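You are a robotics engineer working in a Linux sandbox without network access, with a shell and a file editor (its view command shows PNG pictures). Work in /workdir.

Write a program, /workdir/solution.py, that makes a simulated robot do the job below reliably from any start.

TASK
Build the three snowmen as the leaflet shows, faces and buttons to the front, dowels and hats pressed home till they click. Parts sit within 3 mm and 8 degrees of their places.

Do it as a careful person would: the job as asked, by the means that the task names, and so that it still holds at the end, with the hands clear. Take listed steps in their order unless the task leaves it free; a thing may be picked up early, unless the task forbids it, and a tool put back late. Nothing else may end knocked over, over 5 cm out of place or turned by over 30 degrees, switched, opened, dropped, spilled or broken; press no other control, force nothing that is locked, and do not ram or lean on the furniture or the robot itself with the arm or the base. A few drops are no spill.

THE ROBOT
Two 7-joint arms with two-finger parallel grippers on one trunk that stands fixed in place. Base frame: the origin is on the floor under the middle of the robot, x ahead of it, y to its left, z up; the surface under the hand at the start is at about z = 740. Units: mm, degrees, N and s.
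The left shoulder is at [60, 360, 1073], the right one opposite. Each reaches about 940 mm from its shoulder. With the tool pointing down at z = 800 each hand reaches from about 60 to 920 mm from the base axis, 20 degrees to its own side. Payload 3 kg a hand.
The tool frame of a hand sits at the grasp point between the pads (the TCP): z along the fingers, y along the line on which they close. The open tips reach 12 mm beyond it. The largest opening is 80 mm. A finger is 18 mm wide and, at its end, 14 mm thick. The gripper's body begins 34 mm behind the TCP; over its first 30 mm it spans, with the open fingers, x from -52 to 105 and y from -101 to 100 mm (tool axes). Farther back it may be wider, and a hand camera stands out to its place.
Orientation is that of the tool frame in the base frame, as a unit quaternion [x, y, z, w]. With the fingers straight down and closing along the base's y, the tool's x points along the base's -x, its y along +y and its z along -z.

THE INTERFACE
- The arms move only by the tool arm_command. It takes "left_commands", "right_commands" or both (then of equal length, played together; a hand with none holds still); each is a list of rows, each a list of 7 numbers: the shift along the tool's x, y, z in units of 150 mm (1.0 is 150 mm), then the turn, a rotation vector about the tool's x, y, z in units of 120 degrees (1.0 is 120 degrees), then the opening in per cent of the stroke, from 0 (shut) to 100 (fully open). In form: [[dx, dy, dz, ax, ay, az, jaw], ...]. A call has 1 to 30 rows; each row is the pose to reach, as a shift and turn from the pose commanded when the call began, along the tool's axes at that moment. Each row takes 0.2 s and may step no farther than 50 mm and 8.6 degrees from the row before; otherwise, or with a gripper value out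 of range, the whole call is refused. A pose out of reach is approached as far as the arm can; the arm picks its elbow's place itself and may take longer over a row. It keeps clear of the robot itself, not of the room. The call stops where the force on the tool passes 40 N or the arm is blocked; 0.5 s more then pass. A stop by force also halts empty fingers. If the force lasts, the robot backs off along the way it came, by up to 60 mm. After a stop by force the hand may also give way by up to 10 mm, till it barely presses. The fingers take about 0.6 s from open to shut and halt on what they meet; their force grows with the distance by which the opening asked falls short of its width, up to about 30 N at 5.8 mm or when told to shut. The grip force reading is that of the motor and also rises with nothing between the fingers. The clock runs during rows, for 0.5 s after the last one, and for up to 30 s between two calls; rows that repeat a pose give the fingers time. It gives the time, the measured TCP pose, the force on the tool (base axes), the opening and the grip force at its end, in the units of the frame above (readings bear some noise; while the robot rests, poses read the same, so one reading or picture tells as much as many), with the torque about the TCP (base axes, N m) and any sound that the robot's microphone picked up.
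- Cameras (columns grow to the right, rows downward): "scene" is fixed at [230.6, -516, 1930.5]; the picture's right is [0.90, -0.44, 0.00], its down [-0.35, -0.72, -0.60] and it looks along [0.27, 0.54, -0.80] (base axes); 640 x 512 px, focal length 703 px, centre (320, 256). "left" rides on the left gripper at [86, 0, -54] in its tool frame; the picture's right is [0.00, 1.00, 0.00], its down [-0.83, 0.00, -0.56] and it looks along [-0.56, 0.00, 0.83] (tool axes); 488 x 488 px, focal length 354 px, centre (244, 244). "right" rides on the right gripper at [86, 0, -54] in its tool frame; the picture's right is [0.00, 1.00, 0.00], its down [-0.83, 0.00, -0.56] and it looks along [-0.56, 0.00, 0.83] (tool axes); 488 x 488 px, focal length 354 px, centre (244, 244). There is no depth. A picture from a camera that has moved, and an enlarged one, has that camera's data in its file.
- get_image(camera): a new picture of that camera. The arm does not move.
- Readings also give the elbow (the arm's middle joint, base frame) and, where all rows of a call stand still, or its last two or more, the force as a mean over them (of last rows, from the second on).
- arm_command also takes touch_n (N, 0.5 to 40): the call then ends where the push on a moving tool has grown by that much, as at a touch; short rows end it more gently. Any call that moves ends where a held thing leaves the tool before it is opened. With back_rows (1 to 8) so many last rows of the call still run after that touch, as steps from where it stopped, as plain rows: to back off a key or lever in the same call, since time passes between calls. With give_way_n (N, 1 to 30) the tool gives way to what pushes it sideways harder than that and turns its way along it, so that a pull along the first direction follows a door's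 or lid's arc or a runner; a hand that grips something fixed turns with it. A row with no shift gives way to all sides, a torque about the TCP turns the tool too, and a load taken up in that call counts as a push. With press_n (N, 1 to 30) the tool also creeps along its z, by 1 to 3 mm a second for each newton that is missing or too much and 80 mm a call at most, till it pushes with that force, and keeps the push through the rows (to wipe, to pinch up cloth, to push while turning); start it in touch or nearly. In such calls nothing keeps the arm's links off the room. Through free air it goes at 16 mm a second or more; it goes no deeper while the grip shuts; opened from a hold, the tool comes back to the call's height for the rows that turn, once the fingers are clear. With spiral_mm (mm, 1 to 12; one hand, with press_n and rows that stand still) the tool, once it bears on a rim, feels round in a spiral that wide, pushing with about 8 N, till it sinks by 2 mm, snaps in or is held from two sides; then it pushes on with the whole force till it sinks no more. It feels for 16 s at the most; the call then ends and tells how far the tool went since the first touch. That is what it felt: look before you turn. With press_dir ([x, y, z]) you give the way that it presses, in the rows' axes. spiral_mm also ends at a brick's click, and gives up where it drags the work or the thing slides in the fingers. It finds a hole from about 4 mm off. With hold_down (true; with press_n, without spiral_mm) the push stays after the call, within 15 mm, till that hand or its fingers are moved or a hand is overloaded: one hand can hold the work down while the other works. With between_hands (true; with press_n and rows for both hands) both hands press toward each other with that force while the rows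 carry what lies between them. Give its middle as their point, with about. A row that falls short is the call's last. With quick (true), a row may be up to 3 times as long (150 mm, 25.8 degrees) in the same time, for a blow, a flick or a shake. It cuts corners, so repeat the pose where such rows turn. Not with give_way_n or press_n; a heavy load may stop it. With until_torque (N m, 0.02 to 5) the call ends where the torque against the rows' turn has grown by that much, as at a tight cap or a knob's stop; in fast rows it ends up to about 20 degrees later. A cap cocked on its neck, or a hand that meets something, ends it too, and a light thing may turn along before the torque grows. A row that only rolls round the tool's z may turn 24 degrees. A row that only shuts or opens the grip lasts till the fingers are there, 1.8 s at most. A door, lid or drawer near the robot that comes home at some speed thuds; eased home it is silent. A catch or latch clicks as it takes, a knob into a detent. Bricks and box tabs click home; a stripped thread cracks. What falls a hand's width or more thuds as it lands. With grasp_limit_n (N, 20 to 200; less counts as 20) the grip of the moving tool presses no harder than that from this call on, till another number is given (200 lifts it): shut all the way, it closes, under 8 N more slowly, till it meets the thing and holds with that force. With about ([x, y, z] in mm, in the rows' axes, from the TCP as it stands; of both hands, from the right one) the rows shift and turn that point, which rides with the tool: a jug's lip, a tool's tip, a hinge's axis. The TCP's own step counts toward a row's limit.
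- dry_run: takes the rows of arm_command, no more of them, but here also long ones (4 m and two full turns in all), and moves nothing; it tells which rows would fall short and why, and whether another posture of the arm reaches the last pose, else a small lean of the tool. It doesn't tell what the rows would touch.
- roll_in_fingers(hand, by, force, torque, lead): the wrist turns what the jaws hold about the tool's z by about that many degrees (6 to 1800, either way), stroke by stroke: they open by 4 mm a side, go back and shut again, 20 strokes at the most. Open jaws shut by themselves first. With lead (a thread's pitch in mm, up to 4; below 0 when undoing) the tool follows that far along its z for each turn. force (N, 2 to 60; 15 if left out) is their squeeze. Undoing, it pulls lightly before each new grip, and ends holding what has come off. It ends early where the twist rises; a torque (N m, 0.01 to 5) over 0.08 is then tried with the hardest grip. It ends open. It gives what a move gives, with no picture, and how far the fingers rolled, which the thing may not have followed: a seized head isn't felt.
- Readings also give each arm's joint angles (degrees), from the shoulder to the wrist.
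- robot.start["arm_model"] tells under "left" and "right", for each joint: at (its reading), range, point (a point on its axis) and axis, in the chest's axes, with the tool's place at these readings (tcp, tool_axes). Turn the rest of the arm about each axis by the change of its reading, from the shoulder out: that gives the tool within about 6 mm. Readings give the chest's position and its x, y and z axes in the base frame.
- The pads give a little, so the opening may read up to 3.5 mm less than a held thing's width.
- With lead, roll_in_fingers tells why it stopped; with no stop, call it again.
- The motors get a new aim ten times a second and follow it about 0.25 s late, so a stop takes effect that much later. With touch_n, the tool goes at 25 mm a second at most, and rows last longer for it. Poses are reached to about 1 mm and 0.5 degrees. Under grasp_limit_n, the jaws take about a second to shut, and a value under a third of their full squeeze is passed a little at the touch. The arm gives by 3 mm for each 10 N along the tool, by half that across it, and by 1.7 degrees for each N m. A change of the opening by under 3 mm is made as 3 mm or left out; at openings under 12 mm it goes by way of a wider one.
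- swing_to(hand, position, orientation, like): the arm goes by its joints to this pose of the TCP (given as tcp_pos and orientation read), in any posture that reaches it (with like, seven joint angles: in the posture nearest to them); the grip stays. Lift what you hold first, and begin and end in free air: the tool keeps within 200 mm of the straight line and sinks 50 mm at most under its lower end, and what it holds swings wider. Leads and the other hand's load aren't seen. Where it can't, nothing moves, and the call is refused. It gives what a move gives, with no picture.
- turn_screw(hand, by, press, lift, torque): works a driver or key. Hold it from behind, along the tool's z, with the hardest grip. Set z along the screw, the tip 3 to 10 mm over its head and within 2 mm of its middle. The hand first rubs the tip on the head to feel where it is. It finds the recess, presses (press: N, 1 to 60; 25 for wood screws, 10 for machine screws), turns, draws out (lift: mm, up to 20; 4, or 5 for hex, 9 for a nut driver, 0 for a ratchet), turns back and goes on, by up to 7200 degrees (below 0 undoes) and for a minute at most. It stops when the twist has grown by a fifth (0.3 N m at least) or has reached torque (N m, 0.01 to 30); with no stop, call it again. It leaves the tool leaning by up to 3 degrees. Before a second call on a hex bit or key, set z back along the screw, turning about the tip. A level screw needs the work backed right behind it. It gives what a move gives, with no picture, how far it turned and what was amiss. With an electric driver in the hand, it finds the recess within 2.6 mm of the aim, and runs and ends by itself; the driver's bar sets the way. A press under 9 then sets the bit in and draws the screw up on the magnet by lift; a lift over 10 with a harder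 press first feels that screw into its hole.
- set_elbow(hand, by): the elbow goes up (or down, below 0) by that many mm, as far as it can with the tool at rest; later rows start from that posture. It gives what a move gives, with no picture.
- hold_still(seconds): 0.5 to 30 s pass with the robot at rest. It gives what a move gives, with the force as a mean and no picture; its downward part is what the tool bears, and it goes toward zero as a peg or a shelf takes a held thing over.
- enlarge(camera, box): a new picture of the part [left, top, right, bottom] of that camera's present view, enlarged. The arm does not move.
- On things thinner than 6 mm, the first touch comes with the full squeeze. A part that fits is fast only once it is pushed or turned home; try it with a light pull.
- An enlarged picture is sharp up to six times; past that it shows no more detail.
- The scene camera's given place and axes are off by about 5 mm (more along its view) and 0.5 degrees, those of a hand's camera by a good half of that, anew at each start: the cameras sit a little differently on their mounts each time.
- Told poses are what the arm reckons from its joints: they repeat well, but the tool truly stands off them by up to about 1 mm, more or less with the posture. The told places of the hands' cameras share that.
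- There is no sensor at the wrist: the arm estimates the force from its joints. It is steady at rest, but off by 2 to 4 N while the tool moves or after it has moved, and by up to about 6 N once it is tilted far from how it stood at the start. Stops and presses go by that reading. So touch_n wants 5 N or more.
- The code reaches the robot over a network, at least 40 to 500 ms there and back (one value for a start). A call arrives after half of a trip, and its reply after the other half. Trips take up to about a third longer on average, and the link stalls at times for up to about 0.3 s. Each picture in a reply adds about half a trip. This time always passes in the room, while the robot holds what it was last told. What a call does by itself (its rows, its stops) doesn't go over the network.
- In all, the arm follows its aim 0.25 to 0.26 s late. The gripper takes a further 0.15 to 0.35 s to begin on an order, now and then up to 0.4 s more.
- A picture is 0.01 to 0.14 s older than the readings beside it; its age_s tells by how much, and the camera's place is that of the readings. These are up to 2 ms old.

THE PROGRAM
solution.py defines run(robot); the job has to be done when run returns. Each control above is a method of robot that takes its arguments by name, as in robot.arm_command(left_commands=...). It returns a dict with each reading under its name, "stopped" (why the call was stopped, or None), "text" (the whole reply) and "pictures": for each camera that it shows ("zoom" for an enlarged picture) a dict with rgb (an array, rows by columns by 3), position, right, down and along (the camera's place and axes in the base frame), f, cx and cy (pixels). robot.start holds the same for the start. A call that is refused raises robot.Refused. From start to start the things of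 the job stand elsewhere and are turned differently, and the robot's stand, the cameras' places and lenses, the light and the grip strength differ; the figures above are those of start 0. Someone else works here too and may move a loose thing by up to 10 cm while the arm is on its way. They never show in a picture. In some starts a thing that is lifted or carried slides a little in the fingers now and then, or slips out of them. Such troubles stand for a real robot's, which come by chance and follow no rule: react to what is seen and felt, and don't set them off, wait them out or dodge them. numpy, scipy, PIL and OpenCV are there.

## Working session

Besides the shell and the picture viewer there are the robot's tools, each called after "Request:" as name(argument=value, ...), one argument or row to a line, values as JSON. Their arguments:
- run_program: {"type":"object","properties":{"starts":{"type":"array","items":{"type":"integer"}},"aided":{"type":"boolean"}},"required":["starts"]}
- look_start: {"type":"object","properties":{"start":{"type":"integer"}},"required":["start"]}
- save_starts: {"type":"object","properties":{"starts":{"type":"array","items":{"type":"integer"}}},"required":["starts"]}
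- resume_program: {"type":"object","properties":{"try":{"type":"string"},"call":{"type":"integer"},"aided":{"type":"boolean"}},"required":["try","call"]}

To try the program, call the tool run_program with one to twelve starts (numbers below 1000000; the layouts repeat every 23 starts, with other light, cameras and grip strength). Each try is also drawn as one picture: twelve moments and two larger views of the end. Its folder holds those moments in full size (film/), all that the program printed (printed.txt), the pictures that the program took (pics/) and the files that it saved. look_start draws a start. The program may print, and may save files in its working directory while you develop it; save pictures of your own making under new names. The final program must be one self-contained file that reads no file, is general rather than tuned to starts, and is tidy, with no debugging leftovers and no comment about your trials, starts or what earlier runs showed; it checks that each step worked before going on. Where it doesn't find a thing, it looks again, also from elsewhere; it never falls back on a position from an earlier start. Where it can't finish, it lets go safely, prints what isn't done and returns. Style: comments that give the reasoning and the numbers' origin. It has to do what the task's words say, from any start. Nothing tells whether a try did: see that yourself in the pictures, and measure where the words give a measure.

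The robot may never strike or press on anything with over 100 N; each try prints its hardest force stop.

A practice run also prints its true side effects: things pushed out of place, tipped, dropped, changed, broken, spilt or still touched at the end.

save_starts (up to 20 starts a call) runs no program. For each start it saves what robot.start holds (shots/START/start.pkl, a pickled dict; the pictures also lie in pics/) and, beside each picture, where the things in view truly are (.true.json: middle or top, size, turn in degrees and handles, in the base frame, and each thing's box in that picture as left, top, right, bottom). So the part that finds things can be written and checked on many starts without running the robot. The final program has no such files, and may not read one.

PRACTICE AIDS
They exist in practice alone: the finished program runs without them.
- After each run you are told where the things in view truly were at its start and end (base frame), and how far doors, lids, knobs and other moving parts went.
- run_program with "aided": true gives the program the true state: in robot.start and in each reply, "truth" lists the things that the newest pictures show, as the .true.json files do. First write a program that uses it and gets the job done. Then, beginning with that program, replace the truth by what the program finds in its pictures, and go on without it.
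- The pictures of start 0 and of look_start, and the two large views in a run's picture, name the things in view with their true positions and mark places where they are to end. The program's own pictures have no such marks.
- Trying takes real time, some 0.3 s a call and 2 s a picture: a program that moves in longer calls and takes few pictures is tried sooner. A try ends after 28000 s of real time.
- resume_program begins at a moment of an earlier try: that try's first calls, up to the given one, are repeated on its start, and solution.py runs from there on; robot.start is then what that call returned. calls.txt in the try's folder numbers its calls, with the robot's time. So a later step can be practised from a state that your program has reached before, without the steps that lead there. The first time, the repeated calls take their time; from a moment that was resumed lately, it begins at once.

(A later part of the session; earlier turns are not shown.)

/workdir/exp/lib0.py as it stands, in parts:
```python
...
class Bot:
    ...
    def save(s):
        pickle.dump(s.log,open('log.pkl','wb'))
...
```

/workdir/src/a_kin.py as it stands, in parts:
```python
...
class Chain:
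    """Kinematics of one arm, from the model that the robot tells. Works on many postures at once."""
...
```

Request:
run_program(
  starts=[0],
)

```text
start 0: the program ran to its end; ended at 69 s after 52 calls; force stops 1, the hardest at 40 N; side effects: none; picture: runs/007_start0/film.png
truly, at the start (base frame, mm): red buttoned ball middle [660.0, 556.0, 774.0], turned -52.0 degrees; red buttoned belly middle [511.0, 280.0, 769.0], turned 79.0 degrees; red scarf ring middle [745.0, 176.0, 760.0], turned -90.0 degrees; red cheeked head middle [634.0, 403.0, 765.0], turned 162.0 degrees; green buttoned ball middle [526.0, 444.0, 770.0], turned -106.0 degrees; green buttoned belly middle [762.0, 634.0, 757.0], turned 167.0 degrees; green scarf ring middle [745.0, 106.0, 760.0], turned -90.0 degrees; green cheeked head middle [636.0, 662.0, 754.0], turned -156.0 degrees; blue buttoned ball middle [681.0, 326.0, 767.0], turned -167.0 degrees; blue buttoned belly middle [704.0, 382.0, 764.0], turned -13.0 degrees; blue scarf ring middle [745.0, 246.0, 760.0], turned -90.0 degrees; blue cheeked head middle [551.0, 378.0, 761.0], turned -53.0 degrees; red tipped dowel middle [745.0, -144.0, 830.0], turned -90.0 degrees; red banded hat middle [615.0, -184.0, 762.0], turned -90.0 degrees; green tipped dowel middle [745.0, -204.0, 822.0], turned -90.0 degrees; green banded hat middle [595.0, -34.0, 761.0], turned -90.0 degrees
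truly, at the end (base frame, mm): red buttoned ball middle [660.0, 556.0, 774.0], turned -52.0 degrees; red buttoned belly middle [511.0, 280.0, 769.0], turned 79.0 degrees; red scarf ring middle [745.0, 176.0, 760.0], turned -90.0 degrees; red cheeked head middle [634.0, 403.0, 765.0], turned 162.0 degrees; green buttoned ball middle [526.0, 444.0, 770.0], turned -106.0 degrees; green buttoned belly middle [762.0, 634.0, 757.0], turned 167.0 degrees; green scarf ring middle [745.0, 106.0, 760.0], turned -90.0 degrees; green cheeked head middle [636.0, 662.0, 754.0], turned -156.0 degrees; blue buttoned ball middle [681.0, 326.0, 767.0], turned -167.0 degrees; blue buttoned belly middle [704.0, 382.0, 764.0], turned -13.0 degrees; blue scarf ring middle [745.0, 246.0, 760.0], turned -90.0 degrees; blue cheeked head middle [551.0, 378.0, 761.0], turned -53.0 degrees; red tipped dowel middle [742.0, -149.0, 830.0], turned -90.0 degrees; red banded hat middle [615.0, -184.0, 762.0], turned -90.0 degrees; green tipped dowel middle [745.0, -204.0, 822.0], turned -90.0 degrees; green banded hat middle [595.0, -34.0, 761.0], turned -90.0 degrees
 -0.1] 0.23 
swing right dt 2.9 maxdq 67.0 miss 0.0 qerr [-0.2  0.1  0.3 -0.2  0.2  0.2 -0.1] err [ 0.4  0.3 -0.3] 0.3 
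swing right dt 2.4 maxdq 42.0 miss 0.0 qerr [ 0.3 -0.1 -0.5 -0.   0.3  0.1 -0.3] err [-0.3 -0.2  0.8] 0.09 
swing right dt 1.8 maxdq 30.0 miss 0.0 qerr [-0.6  0.2  0.6 -0.4 -0.6  0.3  0.4] err [ 0.3 -0.1  0.3] 0.2 
right t 49.9 err [1.6 0.4 9.3] 1.7 q [25.5, 47.5, -4.4, 76.8, 1.8, 55.8, 21.7] F [-0.3, -0.4, 16.9] w 32.3 0.0
right t 50.7 err [ 1.3 -0.1  8.3] 1.0 q [26.0, 47.6, -4.9, 77.0, 1.1, 55.5, 22.4] F [1.1, -0.1, 28.7] w 32.3 0.1
right t 52.0 err [0.9 1.8 7.2] 1.1 q [26.7, 47.8, -5.4, 76.8, 0.3, 55.4, 22.8] F [1.6, 1.1, 39.0] w 7.2 29.2
right t 53.3 err [ -2.4  -5.5 -25.3] 4.0 q [24.1, 42.7, -3.4, 78.5, 2.8, 58.8, 20.1] F [0.5, 1.3, 0.4] w 7.2 29.9
right t 55.1 err [ 1.1 -0.6 -0.4] 0.3 q [40.4, 36.0, -0.2, 89.2, 0.0, 54.7, 40.2] F [1.5, -0.4, 0.6] w 7.2 29.7
swing left dt 1.9 maxdq 29.0 miss 0.0 qerr [-0.5  0.   0.6 -0.3  0.2  0.5 -0. ] err [0.  0.1 0.3] 0.28 
right t 58.2 err [0.3 0.  0.4] 0.0 q [40.4, 38.5, 0.0, 89.9, 0.1, 51.5, 40.2] F [-0.3, 0.9, 0.1] w 7.2 29.8
right t 59.0 err [0.2 0.  0.5] 0.0 q [40.4, 38.5, -0.1, 89.9, 0.1, 51.5, 40.2] F [-0.3, 0.9, 0.5] w 7.2 29.7
right t 60.4 err [0.1 0.9 3.1] 0.1 q [40.4, 38.8, 0.0, 89.9, 0.1, 51.1, 40.2] F [-0.8, 0.4, 7.5] w 7.2 30.2
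   >> []
right t 61.3 err [1.1 0.6 4.9] 0.4 q [40.3, 39.0, 0.0, 90.1, 0.1, 50.4, 40.2] F [-0.2, 0.3, 14.8] w 7.5 29.7
   >> []
right t 62.4 err [0.9 1.3 8.6] 0.3 q [40.4, 39.0, -0.1, 90.2, 0.0, 50.0, 40.3] F [-0.4, -1.2, 28.2] w 7.4 30.3
   >> []
right t 63.5 err [0.3 0.5 2.6] 0.3 q [40.3, 39.6, 0.0, 90.9, 0.0, 48.4, 40.3] F [1.2, -0.1, 32.6] w 7.4 29.9
   >> []
STOP stopped in row 1 (right hand): the force on the tool passed its limit at 40 N (the readings are from after the stop); the commanded pose is now the measured one
right t 64.7 err [0.3 0.2 0. ] 0.2 q [40.3, 39.9, 0.1, 91.0, 0.0, 48.1, 40.2] F [0.1, 1.2, 0.7] w 7.5 29.9
   >> ['stops so far: 1, the hardest at 40 N', 'stopped in row 1 (right hand): the force on the tool passed its limit at 40 N (the readings are from after the stop); the commanded pose is now the measured one']
right t 66.2 err [0.4 0.1 1.4] 0.2 q [40.2, 39.8, 0.1, 91.0, 0.0, 48.1, 40.2] F [-0.3, 1.0, 0.7] w 47.5 0.1
right t 67.0 err [0.  0.1 0. ] 0.0 q [40.2, 39.8, 0.1, 91.0, 0.0, 48.1, 40.2] F [-0.4, 1.0, 0.8] w 47.5 0.0
right t 68.3 err [ 0.5  0.3 -0.1] 0.1 q [40.1, 32.5, 0.2, 89.0, -0.1, 57.4, 40.3] F [0.6, 0.4, -0.2] w 47.5 0.1
```

```bash
cd /workdir; cat runs/007_start0/printed.txt | cut -c1-220 | head -40
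```

```text
swing left dt 2.4 maxdq 34.0 miss 0.0 qerr [-5.1 -0.2  5.   0.2  0.2 -0.1 -0.1] err [-0.4  0.9  0.7] 0.23 
swing left dt 2.9 maxdq 39.0 miss 0.0 qerr [ 0.6 -0.2 -0.6  0.2  0.2 -0.1  0. ] err [-0.4 -0.1  0.4] 0.24 
swing left dt 3.1 maxdq 86.0 miss 0.0 qerr [ 2.3 -0.  -2.4 -0.   0.9  0.  -0.8] err [-0.4  0.1 -0.1] 0.28 
swing left dt 5.0 maxdq 165.0 miss 0.0 qerr [-2.8  0.   2.7 -0.1 -0.1 -0.   0.2] err [ 0.1 -0.   0.1] 0.23 
swing left dt 3.8 maxdq 116.0 miss 0.0 qerr [-0.4 -0.   0.6  0.   1.4  0.1 -0.9] err [ 0.   0.3 -0. ] 0.39 
swing left dt 6.3 maxdq 219.0 miss 0.0 qerr [-0.7 -0.   0.6  0.1 -0.1 -0.3 -0.2] err [-0.2  0.2 -0.2] 0.37 
   >> []
swing left dt 4.8 maxdq 158.0 miss 0.0 qerr [-0.6 -0.1  0.7  0.   0.6 -0.1 -0.3] err [ 0.3 -0.4  0.5] 0.26 
swing right dt 2.1 maxdq 44.0 miss 0.0 qerr [-0.4 -0.   0.5  0.  -0.2  0.   0.1] err [-0.1  0.3 -0.3] 0.18 
swing right dt 2.3 maxdq 50.0 miss 0.0 qerr [-1.7 -0.1  3.3  0.3 -2.6 -0.1  1. ] err [-0.3 -0.1 -0.2] 0.08 
swing right dt 2.6 maxdq 61.0 miss 0.0 qerr [-1.7  0.   1.9  0.1 -1.2 -0.2  0.7] err [ 0.  -0.3 -0.2] 0.18 
swing right dt 3.8 maxdq 116.0 miss 0.0 qerr [ 1.3  0.  -1.1 -0.1  0.2  0.3 -0.2] err [-0.3  0.7 -0. ] 0.41 
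swing right dt 2.1 maxdq 37.0 miss 0.0 qerr [ 0.2 -0.1 -0.2  0.1  0.  -0.3 -0. ] err [-0.2 -0.1 -0.1] 0.23 
swing right dt 2.9 maxdq 67.0 miss 0.0 qerr [-0.2  0.1  0.3 -0.2  0.2  0.2 -0.1] err [ 0.4  0.3 -0.3] 0.3 
swing right dt 2.4 maxdq 42.0 miss 0.0 qerr [ 0.3 -0.1 -0.5 -0.   0.3  0.1 -0.3] err [-0.3 -0.2  0.8] 0.09 
swing right dt 1.8 maxdq 30.0 miss 0.0 qerr [-0.6  0.2  0.6 -0.4 -0.6  0.3  0.4] err [ 0.3 -0.1  0.3] 0.2 
right t 49.9 err [1.6 0.4 9.3] 1.7 q [25.5, 47.5, -4.4, 76.8, 1.8, 55.8, 21.7] F [-0.3, -0.4, 16.9] w 32.3 0.0
right t 50.7 err [ 1.3 -0.1  8.3] 1.0 q [26.0, 47.6, -4.9, 77.0, 1.1, 55.5, 22.4] F [1.1, -0.1, 28.7] w 32.3 0.1
right t 52.0 err [0.9 1.8 7.2] 1.1 q [26.7, 47.8, -5.4, 76.8, 0.3, 55.4, 22.8] F [1.6, 1.1, 39.0] w 7.2 29.2
right t 53.3 err [ -2.4  -5.5 -25.3] 4.0 q [24.1, 42.7, -3.4, 78.5, 2.8, 58.8, 20.1] F [0.5, 1.3, 0.4] w 7.2 29.9
right t 55.1 err [ 1.1 -0.6 -0.4] 0.3 q [40.4, 36.0, -0.2, 89.2, 0.0, 54.7, 40.2] F [1.5, -0.4, 0.6] w 7.2 29.7
swing left dt 1.9 maxdq 29.0 miss 0.0 qerr [-0.5  0.   0.6 -0.3  0.2  0.5 -0. ] err [0.  0.1 0.3] 0.28 
right t 58.2 err [0.3 0.  0.4] 0.0 q [40.4, 38.5, 0.0, 89.9, 0.1, 51.5, 40.2] F [-0.3, 0.9, 0.1] w 7.2 29.8
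right t 59.0 err [0.2 0.  0.5] 0.0 q [40.4, 38.5, -0.1, 89.9, 0.1, 51.5, 40.2] F [-0.3, 0.9, 0.5] w 7.2 29.7
right t 60.4 err [0.1 0.9 3.1] 0.1 q [40.4, 38.8, 0.0, 89.9, 0.1, 51.1, 40.2] F [-0.8, 0.4, 7.5] w 7.2 30.2
   >> []
right t 61.3 err [1.1 0.6 4.9] 0.4 q [40.3, 39.0, 0.0, 90.1, 0.1, 50.4, 40.2] F [-0.2, 0.3, 14.8] w 7.5 29.7
   >> []
right t 62.4 err [0.9 1.3 8.6] 0.3 q [40.4, 39.0, -0.1, 90.2, 0.0, 50.0, 40.3] F [-0.4, -1.2, 28.2] w 7.4 30.3
   >> []
right t 63.5 err [0.3 0.5 2.6] 0.3 q [40.3, 39.6, 0.0, 90.9, 0.0, 48.4, 40.3] F [1.2, -0.1, 32.6] w 7.4 29.9
   >> []
STOP stopped in row 1 (right hand): the force on the tool passed its limit at 40 N (the readings are from after the stop); the commanded pose is now the measured one
right t 64.7 err [0.3 0.2 0. ] 0.2 q [40.3, 39.9, 0.1, 91.0, 0.0, 48.1, 40.2] F [0.1, 1.2, 0.7] w 7.5 29.9
   >> ['stops so far: 1, the hardest at 40 N', 'stopped in row 1 (right hand): the force on the tool passed its limit at 40 N (the readings are from after the stop); the commanded pose is now the measured one']
right t 66.2 err [0.4 0.1 1.4] 0.2 q [40.2, 39.8, 0.1, 91.0, 0.0, 48.1, 40.2] F [-0.3, 1.0, 0.7] w 47.5 0.1
right t 67.0 err [0.  0.1 0. ] 0.0 q [40.2, 39.8, 0.1, 91.0, 0.0, 48.1, 40.2] F [-0.4, 1.0, 0.8] w 47.5 0.0
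right t 68.3 err [ 0.5  0.3 -0.1] 0.1 q [40.1, 32.5, 0.2, 89.0, -0.1, 57.4, 40.3] F [0.6, 0.4, -0.2] w 47.5 0.1
```

```bash
cd /workdir; python3 - <<'E'
import pickle,numpy as np,cv2
from PIL import Image
L=pickle.load(open('/workdir/runs/007_start0/log.pkl','rb'))
print([l['tag'] for l in L])
ims=[L[i]['rgb'] for i in (0,4,10,11,12,13,15,16,17,18,19,20)]
Image.fromarray(np.vstack([np.hstack(ims[i:i+4]) for i in (0,4,8)])).save('/workdir/tmp/g2.png')
E
```

```text
['cal', 'cal', 'cal', 'cal', 'cal', 'cal', 'cal', 'cal', 'cal', 'cal', 'hat', 'hat', 'ring', 'socket', 'dowel', 'held', 'side', 'held', 'side', 'side', 'side']
```

View /workdir/tmp/g2.png

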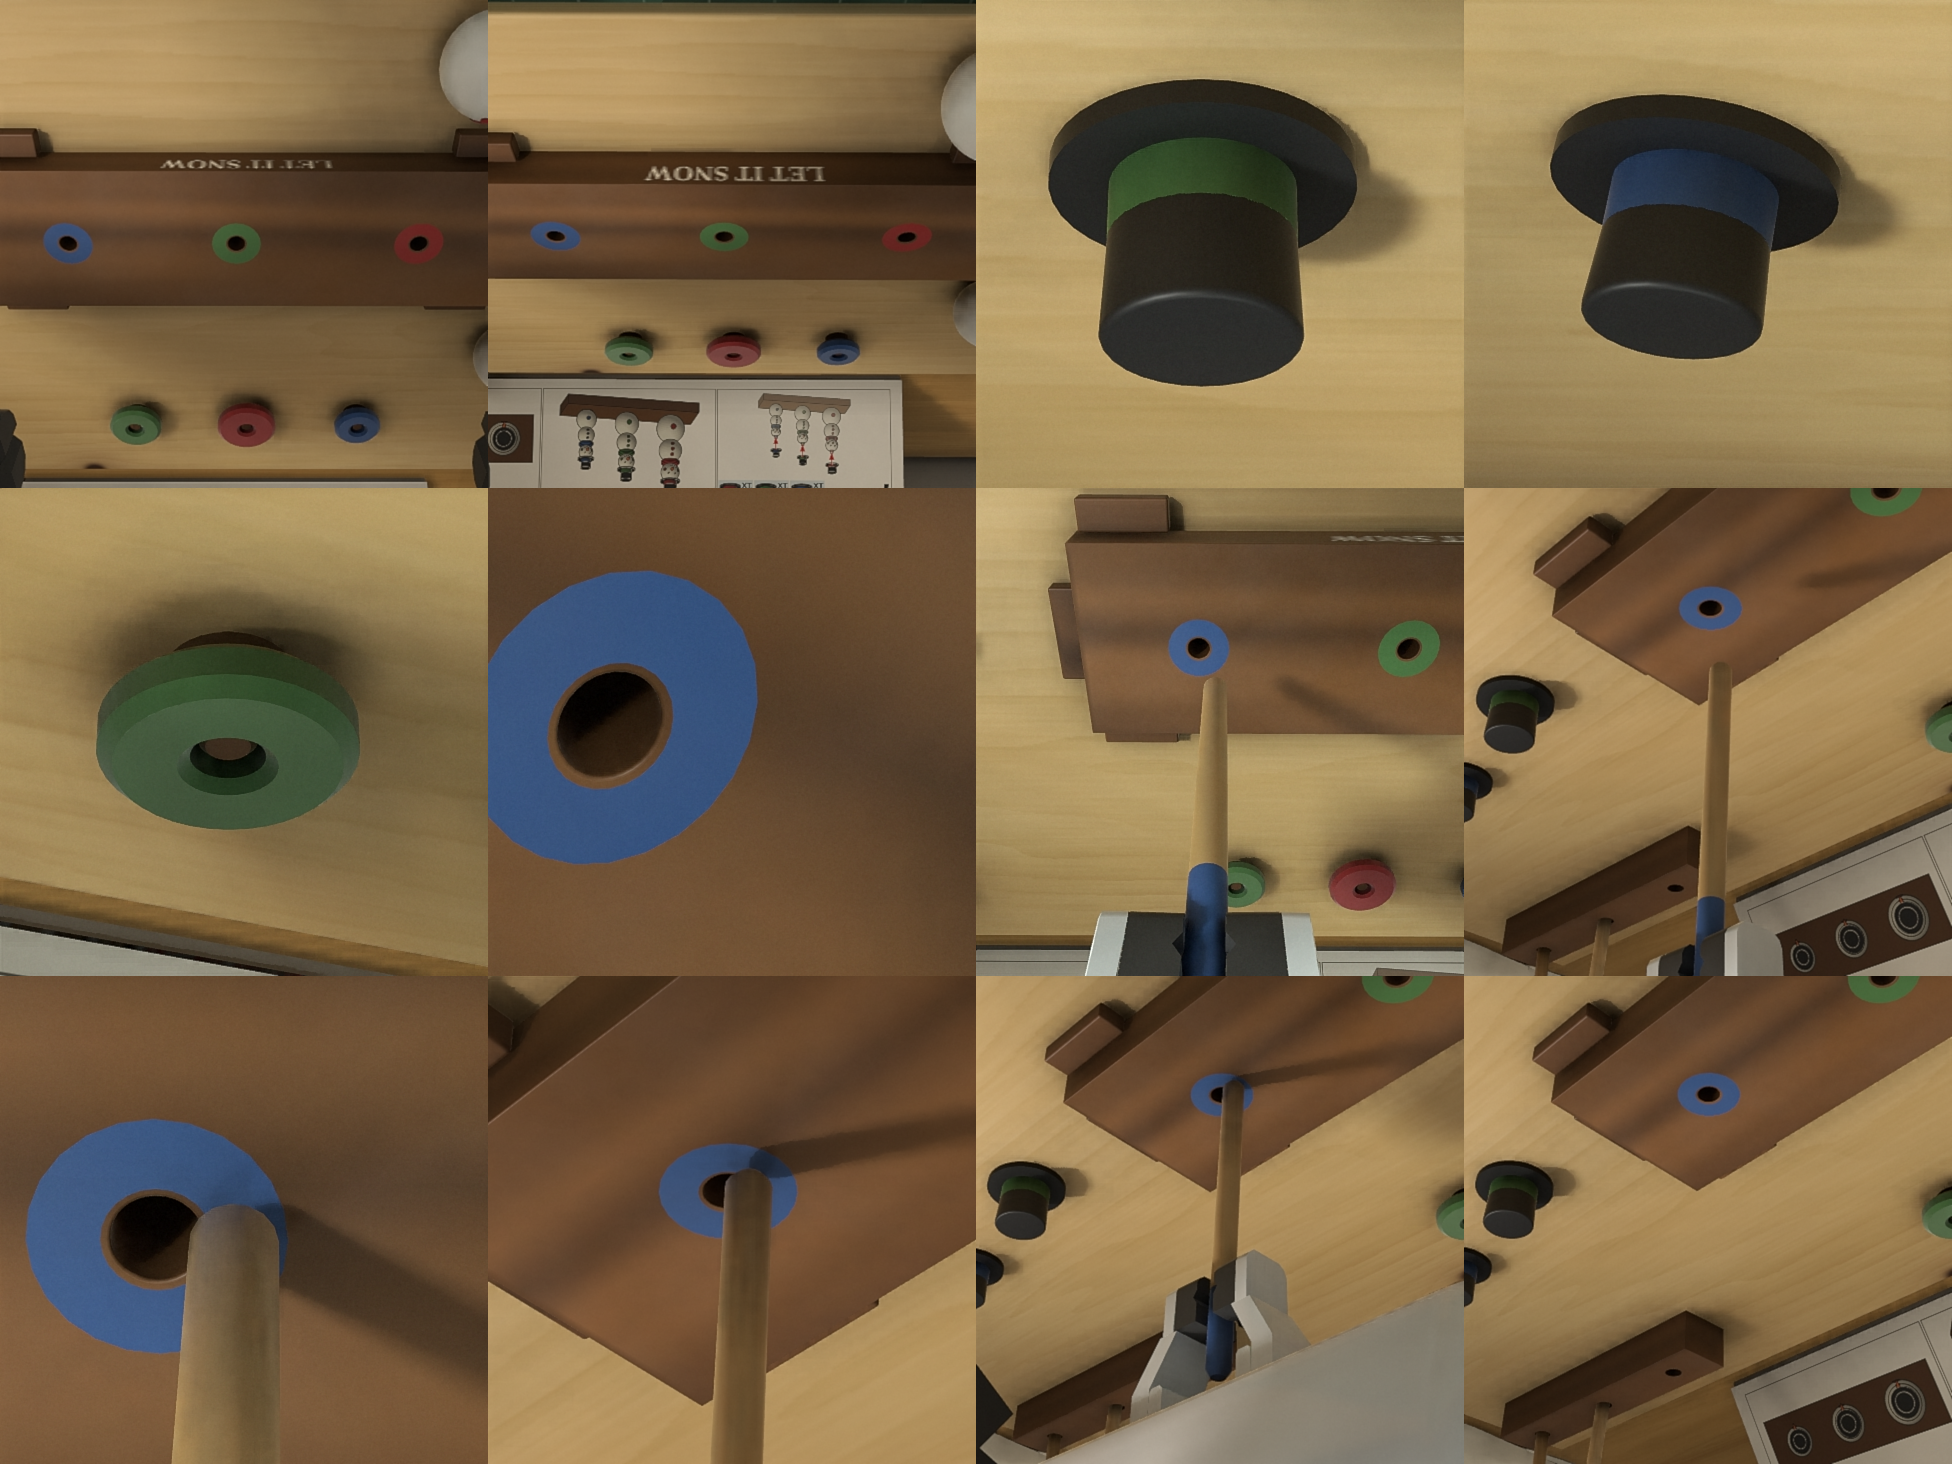

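```bash
cd /workdir
cat > tmp/col.py <<'E'
import pickle,json,numpy as np,cv2
np.set_printoptions(suppress=True,precision=2,linewidth=200)
def proj(c,P):
    d=np.array(P,float)-c['position'];z=d@c['along'];return c['cx']+c['f']*(d@c['right'])/z,c['cy']+c['f']*(d@c['down'])/z
D={}
for s in range(23):
    st=pickle.load(open(f'shots/{s}/start.pkl','rb'))
    T={}
    for c in ['scene','left','right']:
        for t in json.load(open(f'/workdir/shots/{s}/pics/000_{c}.true.json'))['things']: T[t['name']]=t
    S=np.array(T['red scarf ring']['centre'])-[150,0,-14]
    for cam in ('left','right'):
        c=st['pictures'][cam]; im=cv2.GaussianBlur(c['rgb'],(0,0),.8).astype(float)
        def get(P,r=1):
            u,v=proj(c,P)
            if not(8<u<480 and 8<v<480) or (v>335 and abs(u-244)>110): return None
            return np.median(im[int(v)-r:int(v)+r+1,int(u)-r:int(u)+r+1].reshape(-1,3),0)
        fing=np.median(np.vstack([im[405:425,2:12].reshape(-1,3),im[405:425,476:486].reshape(-1,3)]),0)
        pts={'board':[S+[x,y,-25] for x in(-80,80) for y in (-300,-200,0,100)],'mat':[S+[x,y,-34] for x in (-150,-190) for y in (-100,0,200,300)],'table':[S+[-160,-300,-34],S+[300,-330,-34]],'base':[S+[20,y,0] for y in(-40,40)],'cloth':[S+[310,400,-10]],'leaflet':[S+[243,y,-28] for y in (-200,130)]}
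        for n,t in T.items():
            if 'ball' in n or 'belly' in n or 'head' in n: pts.setdefault('bead',[]).append(t['centre'])
            if 'hat' in n: pts.setdefault('hat',[]).append(np.array(t['centre'])+[0,0,10])
            if 'ring' in n: pts.setdefault(n[:5]+'ring',[]).extend(np.array(t['centre'])+[0,y,3] for y in (-10,10))
        D.setdefault('finger',[]).append((fing,fing))
        for k,v in pts.items():
            for P in v:
                x=get(P)
                if x is not None: D.setdefault(k,[]).append((x,fing))
for k,v in D.items():
    x=np.log(np.array([a for a,b in v])+2);f=np.log(np.array([b for a,b in v])+2)
    q=lambda a:np.percentile(a,[3,20,50,80,97])
    print(f'{k:10}',len(v),'r/g',q(x[:,0]-x[:,1]),'b/g',q(x[:,2]-x[:,1]),'G',np.exp(q(x[:,1])).round())
    y=x-f; print(' '*14,'r/g',q(y[:,0]-y[:,1]),'b/g',q(y[:,2]-y[:,1]))
E
python3 tmp/col.py
```

```text
finger     46 r/g [-0.06 -0.03 -0.    0.03  0.05] b/g [-0.08 -0.05 -0.01  0.    0.04] G [162. 178. 200. 228. 250.]
               r/g [0. 0. 0. 0. 0.] b/g [0. 0. 0. 0. 0.]
board      191 r/g [0.1  0.15 0.19 0.22 0.26] b/g [-0.45 -0.41 -0.38 -0.34 -0.27] G [ 95. 127. 151. 172. 205.]
               r/g [0.13 0.17 0.19 0.2  0.23] b/g [-0.41 -0.39 -0.36 -0.33 -0.28]
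mat        136 r/g [-0.5  -0.45 -0.41 -0.38 -0.05] b/g [-0.31 -0.27 -0.23 -0.2  -0.08] G [ 65.  78.  92. 110. 140.]
               r/g [-0.45 -0.43 -0.41 -0.39 -0.  ] b/g [-0.26 -0.24 -0.22 -0.2  -0.09]
base       64 r/g [0.31 0.34 0.37 0.4  0.44] b/g [-0.53 -0.49 -0.44 -0.41 -0.38] G [ 60.  71.  85.  96. 114.]
               r/g [0.34 0.36 0.37 0.38 0.4 ] b/g [-0.5  -0.45 -0.43 -0.4  -0.36]
cloth      14 r/g [-0.57 -0.51 -0.48 -0.44 -0.37] b/g [-0.1  -0.07 -0.03  0.    0.03] G [ 50.  71.  80.  98. 114.]
               r/g [-0.52 -0.5  -0.48 -0.42 -0.38] b/g [-0.05 -0.02 -0.01  0.    0.02]
leaflet    47 r/g [0.03 0.05 0.1  0.23 0.35] b/g [-0.65 -0.37 -0.14 -0.11 -0.06] G [ 60.  71. 113. 128. 161.]
               r/g [0.06 0.07 0.09 0.2  0.33] b/g [-0.58 -0.34 -0.13 -0.09 -0.07]
bead       185 r/g [-0.03  0.01  0.04  0.08  0.12] b/g [-0.17 -0.11 -0.08 -0.05 -0.01] G [ 95. 147. 176. 208. 245.]
               r/g [-0.01  0.03  0.04  0.06  0.08] b/g [-0.11 -0.08 -0.05 -0.04 -0.02]
red sring  48 r/g [0.43 0.67 0.74 0.82 0.87] b/g [-0.29 -0.09 -0.06 -0.04 -0.02] G [ 36.  47.  55.  69. 108.]
               r/g [0.41 0.69 0.73 0.83 0.87] b/g [-0.29 -0.09 -0.04 -0.02 -0.  ]
blue ring  48 r/g [-0.27 -0.19 -0.1   0.07  0.2 ] b/g [-0.34 -0.01  0.25  0.3   0.35] G [ 41.  61.  77. 100. 137.]
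               r/g [-0.26 -0.18 -0.12  0.1   0.19] b/g [-0.32 -0.01  0.28  0.33  0.36]
table      34 r/g [0.18 0.22 0.29 0.36 0.38] b/g [-0.76 -0.67 -0.63 -0.46 -0.34] G [ 49.  56.  74. 160. 182.]
               r/g [0.2  0.23 0.32 0.34 0.37] b/g [-0.72 -0.67 -0.61 -0.45 -0.32]
greenring  56 r/g [-0.32 -0.29 -0.24 -0.07  0.18] b/g [-0.51 -0.46 -0.42 -0.38 -0.34] G [ 57.  79.  98. 109. 133.]
               r/g [-0.34 -0.27 -0.23 -0.08  0.18] b/g [-0.5  -0.43 -0.39 -0.36 -0.33]
hat        46 r/g [-0.04  0.    0.03  0.07  0.1 ] b/g [-0.1  -0.07 -0.03  0.    0.02] G [32. 38. 44. 53. 61.]
               r/g [-0.01  0.01  0.03  0.05  0.07] b/g [-0.09 -0.04 -0.02  0.01  0.03]
```

```bash
cd /workdir; cat > tmp/cal.py <<'E'
import numpy as np,pickle,cv2
from scipy.spatial.transform import Rotation
from scipy.optimize import least_squares
np.set_printoptions(suppress=True,precision=2,linewidth=200)
L=pickle.load(open('runs/007_start0/log.pkl','rb'))
obs=[]
for l in L[:10]:
    x=np.log(cv2.GaussianBlur(l['rgb'].astype(np.float32),(0,0),.8)+4);a=x[...,0]-x[...,1];b=x[...,2]-x[...,1]
    Rc=np.array([l['right'],l['down'],l['along']]).T
    for k,m in enumerate([(b>-.05)&(a<.05),(a<.05)&(b<-.25),(a>.55)&(b>-.25)]):
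        S=np.array([595,176+80*(k-1),774.]);d=Rc.T@(S-l['position']);u=d[:2]/d[2]*l['f']+[l['cx'],l['cy']]
        cs,_=cv2.findContours(m.astype(np.uint8),cv2.RETR_EXTERNAL,cv2.CHAIN_APPROX_NONE)
        cs=[c[:,0]+.5 for c in cs if len(c)>60 and np.linalg.norm(c[:,0].mean(0)-u)<25 and c.min()>1 and c.max()<486]
        if not cs: print('none',k);continue
        D=np.c_[(cs[0]-[l['cx'],l['cy']])/l['f'],np.ones(len(cs[0]))]@Rc.T
        P=l['position']+D*((774-l['position'][2])/D[:,2])[:,None]
        sol=np.linalg.lstsq(np.c_[2*P[:,:2],np.ones(len(P))],(P[:,:2]**2).sum(1),rcond=None)[0]
        c=np.r_[sol[:2],774];r=np.sqrt(sol[2]+sol[:2]@sol[:2]);d=Rc.T@(c-l['position'])
        obs.append((l['cam'],k,l['position'],Rc,d[:2]/d[2],d[2]));print(l['cam'],k,c,round(r,2),end=' | ')
    print()
for h in ('left','right'):
  for free_f in (0,1):
    O=[o for o in obs if o[0]==h]
    def res(x):
        out=[]
        for _,k,p,Rc,uv,z in O:
            S=x[6:9]+(k-1)*x[9:12];d=Rotation.from_rotvec(x[3:6],degrees=True).as_matrix().T@(Rc.T@(S-p)-x[:3])
            out+=list((d[:2]/d[2]*(1+free_f*x[12]/100)-uv)*z)
        return np.r_[out,x[:3]/3*.2,x[3:6]/.3*.2,x[12]*.01]
    r=least_squares(res,np.r_[np.zeros(6),595,176,774,0,80,0,0]);print(h,r.x,'rms',r.fun[:-7].std().round(2), 'sd',np.sqrt(np.diag(np.linalg.inv(r.jac.T@r.jac)))[:9]*.2)
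  print(r.fun[:-7])
E
python3 tmp/cal.py
```

```text
left 0 [594.78  93.49 774.  ] 10.99 | left 1 [594.9  172.53 774.  ] 11.27 | left 2 [595.05 258.3  774.  ] 11.13 | 
left 0 [597.55  93.36 774.  ] 11.11 | left 1 [597.56 172.58 774.  ] 11.29 | left 2 [597.63 258.55 774.  ] 11.24 | 
left 0 [599.59  88.58 774.  ] 11.15 | left 1 [599.64 167.78 774.  ] 11.31 | left 2 [599.78 253.6  774.  ] 11.28 | 
left 0 [599.56  98.83 774.  ] 10.95 | left 1 [599.67 177.45 774.  ] 11.26 | left 2 [599.75 263.07 774.  ] 11.15 | 
left 0 [590.66  93.23 774.  ] 10.84 | left 1 [591.03 171.64 774.  ] 11.08 | left 2 [591.32 256.79 774.  ] 10.76 | 
left 0 [604.28  92.64 774.  ] 11.1 | left 1 [604.22 171.81 774.  ] 11.28 | left 2 [604.24 257.7  774.  ] 11.29 | 
right 0 [596.51  86.47 774.  ] 11.61 | right 1 [597.13 168.5  774.  ] 11.85 | right 2 [597.93 257.75 774.  ] 11.62 | 
none 0
right 1 [599.89 167.97 774.  ] 11.87 | right 2 [600.59 257.41 774.  ] 11.67 | 
none 0
right 1 [601.55 166.54 774.  ] 11.87 | right 2 [601.87 256.22 774.  ] 11.56 | 
none 0
right 1 [594.61 166.5  774.  ] 11.81 | right 2 [595.77 255.65 774.  ] 11.42 | 
left [ -0.23   2.23  -2.84   0.     0.05   0.38 600.64 174.41 769.64   0.3   84.93   1.42   0.  ] rms 1.05 sd [0.7  0.64 2.42 0.13 0.13 0.21 0.07 0.07 0.32]
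left [ -0.22   2.25  -2.83   0.     0.05   0.38 600.64 174.4  769.63   0.31  84.99   1.42  -0.07] rms 1.05 sd [0.7  0.67 2.43 0.14 0.13 0.21 0.08 0.08 0.33]
[-1.06 -0.23  1.92  0.13 -1.31  0.48 -1.24  0.01  1.85 -0.01 -1.08 -0.08 -0.45 -1.65  0.3   1.6   0.02 -0.32 -0.14  0.56  0.24 -1.63 -0.51  1.58 -0.29 -0.66  2.74 -0.13 -0.6   0.43  0.79 -0.84 -2.04
  0.27  0.9   0.49]
right [  2.69  -0.54  -0.52  -0.18  -0.21   0.34 601.09 171.27 768.87  -0.96  88.02   3.81   0.  ] rms 0.71 sd [0.86 0.98 2.83 0.21 0.16 0.25 0.17 0.18 0.6 ]
right [  2.28  -0.9   -0.27  -0.29  -0.17   0.26 600.89 171.43 769.42  -0.96  83.98   3.49   4.48] rms 0.71 sd [0.88 1.03 2.84 0.23 0.15 0.26 0.25 0.23 0.77]
[-1.34 -0.32  1.41 -0.03 -0.78  0.16  0.08  0.87  0.09 -0.67 -0.9  -0.53  0.72  0.09  1.09 -0.2  -0.38  0.61]
```

```bash
cd /workdir; python3 - <<'E'
s=open('tmp/cal.py').read()
s=s[:s.index("for h in ('left','right'):")].replace("print(l['cam'],k,c,round(r,2),end=' | ')","").replace("    print()\n","    print(l['cam'],l['position'],l['f'],l['cx'],l['cy'])\n").replace('<25','<45')
s+='''
for h in ('left','right'):
  for free_f in (0,1):
    O=[o for o in obs if o[0]==h]
    def res(x):
        out=[]
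        for _,k,p,Rc,uv,z in O:
            S=x[6+3*k:9+3*k];d=Rotation.from_rotvec(x[3:6],degrees=True).as_matrix().T@(Rc.T@(S-p)-x[:3])
            out+=list((d[:2]/d[2]*(1+free_f*x[15]/100)-uv)*z)
        return np.r_[out,x[:3]/3*.2,x[3:6]/.3*.2,x[15]*.01]
    r=least_squares(res,np.r_[np.zeros(6),595,96,774,595,176,774,595,256,774,0]);print(h,r.x,'rms',r.fun[:-7].std().round(2), 'sd',np.sqrt(np.diag(np.linalg.inv(r.jac.T@r.jac)))[:9]*.2)
  print(r.fun[:-7])
'''
exec(s)
E
```

```text
left [ 427.6  177.1 1023.4] 639.1 247.6 247.6
left [ 546.3  175.7 1050.2] 595.0 245.7 244.0
left [ 569.1   28.9 1034.4] 636.8 244.9 243.1
left [ 569.4  323.8 1034.1] 636.8 244.9 246.7
left [325.5 175.8 964.4] 701.5 246.0 242.0
left [ 689.4  159.5 1037.7] 595.0 244.0 244.0
right [ 426.4  175.6 1022.8] 636.8 246.7 243.1
right [ 526.2  107.3 1036.7] 595.0 245.7 244.0
right [594.2 -37.5 986. ] 636.8 244.9 244.9
right [339.6  83.  963.2] 701.5 244.0 246.0
left [ -2.7    1.7   -2.91  -0.12   0.51  -0.02 600.84  90.87 769.47 600.65 172.36 769.89 600.49 260.75 770.18   0.  ] rms 0.19 sd [0.7  0.65 2.43 0.14 0.13 0.21 0.35 0.69 0.36]
left [ -2.7    1.69  -2.91  -0.12   0.51  -0.02 600.84  90.92 769.48 600.65 172.36 769.9  600.49 260.69 770.19   0.07] rms 0.19 sd [0.7  0.66 2.43 0.14 0.13 0.21 0.36 1.26 0.37]
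[-0.11  0.16 -0.1   0.16 -0.29  0.1  -0.27  0.07 -0.02 -0.02 -0.03 -0.16  0.1  -0.13 -0.06 -0.12 -0.16 -0.08 -0.28  0.16 -0.12  0.13  0.11  0.09  0.57 -0.14  0.51 -0.1   0.28 -0.1  -0.12 -0.17  0.14
 -0.04 -0.16  0.2 ]
right [  1.81  -0.47  -0.66  -0.06   0.03   0.   599.41  86.56 769.14 599.71 170.27 769.71 600.09 261.02 770.4    0.  ] rms 0.1 sd [0.79 0.84 2.54 0.18 0.14 0.23 0.4  0.76 0.4 ]
right [  1.64  -0.42  -0.76  -0.06   0.04   0.01 599.47  87.73 769.13 599.69 170.3  769.84 600.09 259.67 770.46   1.5 ] rms 0.1 sd [0.83 0.85 2.54 0.18 0.14 0.23 0.4  2.07 0.4 ]
[-0.05 -0.17 -0.03 -0.11 -0.06 -0.11 -0.14  0.17 -0.02  0.11  0.1   0.02  0.1  -0.04  0.07 -0.15 -0.08 -0.1   0.06  0.07  0.05  0.16  0.01  0.15]
```

```bash
cd /workdir; python3 - <<'E'
import pickle,numpy as np,cv2
from PIL import Image
L=pickle.load(open('/workdir/runs/007_start0/log.pkl','rb'))
ims=[L[i]['rgb'] for i in (0,6,7,8)]
Image.fromarray(np.hstack(ims)).save('/workdir/tmp/g2.png')
for i in (0,6): print({k:v for k,v in L[i].items() if k!='rgb'})
E
```

```text
{'position': array([ 427.6,  177.1, 1023.4]), 'right': array([-0.001 ,  1.    ,  0.0021]), 'down': array([ 8.272e-01, -4.000e-04,  5.619e-01]), 'along': array([ 0.5619,  0.0022, -0.8272]), 'f': 639.1, 'cx': 247.6, 'cy': 247.6, 'age_s': 0.075, 'cam': 'left', 'tag': 'cal', 'left': (array([512.7, 176.9, 969.1]), array([[-0.999998, -0.002   ,  0.      ],
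       [-0.002   ,  0.999998,  0.      ],
       [-0.      ,  0.      , -1.      ]])), 'right_pose': (array([ 478.8,  -78.4, 1025. ]), array([[-1.,  0.,  0.],
       [ 0.,  1.,  0.],
       [ 0.,  0., -1.]])), 'width': (80.0, 80.0)}
{'position': array([ 426.4,  175.6, 1022.8]), 'right': array([7.0e-04, 1.0e+00, 2.5e-03]), 'down': array([ 0.8295, -0.002 ,  0.5585]), 'along': array([ 0.5585,  0.0018, -0.8295]), 'f': 636.8, 'cx': 246.7, 'cy': 243.1, 'age_s': 0.066, 'cam': 'right', 'tag': 'cal', 'left': (array([ 420.3,  419.8, 1000.4]), array([[-9.99992e-01,  3.99998e-06,  3.99998e-03],
       [-3.99998e-06,  9.99998e-01, -1.99999e-03],
       [-3.99998e-03, -1.99999e-03, -9.99990e-01]])), 'right_pose': (array([513. , 176.3, 968.1]), array([[-9.99982e-01,  5.99994e-06, -5.99994e-03],
       [-5.99994e-06,  9.99998e-01,  1.99998e-03],
       [ 5.99994e-03,  1.99998e-03, -9.99980e-01]])), 'width': (80.0, 80.0)}
```

View /workdir/tmp/g2.png

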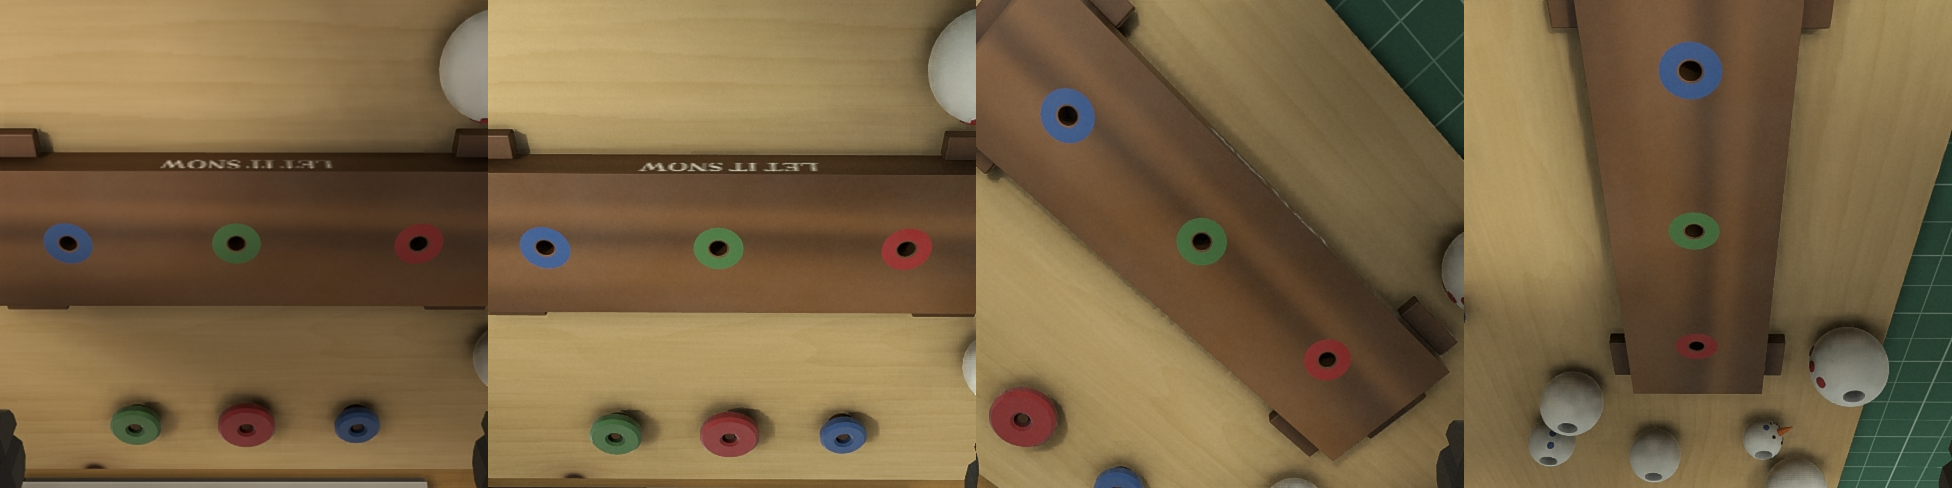

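```bash
cd /workdir
python3 - <<'E'
import pickle,json,numpy as np,cv2
from PIL import Image
ims=[]
for s,cam in [(4,'scene'),(6,'scene'),(12,'scene'),(15,'left'),(7,'left'),(22,'left')]:
    st=pickle.load(open(f'/workdir/shots/{s}/start.pkl','rb'));c=st['pictures'][cam]
    T={t['name']:t for t in json.load(open(f'/workdir/shots/{s}/pics/000_left.true.json'))['things']}
    S=np.array(T['red scarf ring']['centre'])-[145,0,0]
    X,Y=np.meshgrid(np.arange(460,-140,-1.),np.arange(580,-20,-1.),indexing='ij')
    d=np.stack([X+S[0],Y+S[1],X*0+742],-1)-c['position'];z=d@c['along']
    im=cv2.remap(c['rgb'],(c['cx']-.5+c['f']*(d@c['right'])/z).astype('f'),(c['cy']-.5+c['f']*(d@c['down'])/z).astype('f'),cv2.INTER_CUBIC)
    for x in range(-100,460,100): im[460-x,::4]=255; cv2.putText(im,str(x),(0,460-x),0,.4,(255,255,0))
    for y in range(0,580,100): im[::4,580-y]=255; cv2.putText(im,str(y),(580-y,595),0,.4,(255,255,0))
    ims.append(im)
Image.fromarray(np.vstack([np.hstack(ims[:3]),np.hstack(ims[3:])])).save('/workdir/tmp/g.png')
E
```

```text
(no output)
```

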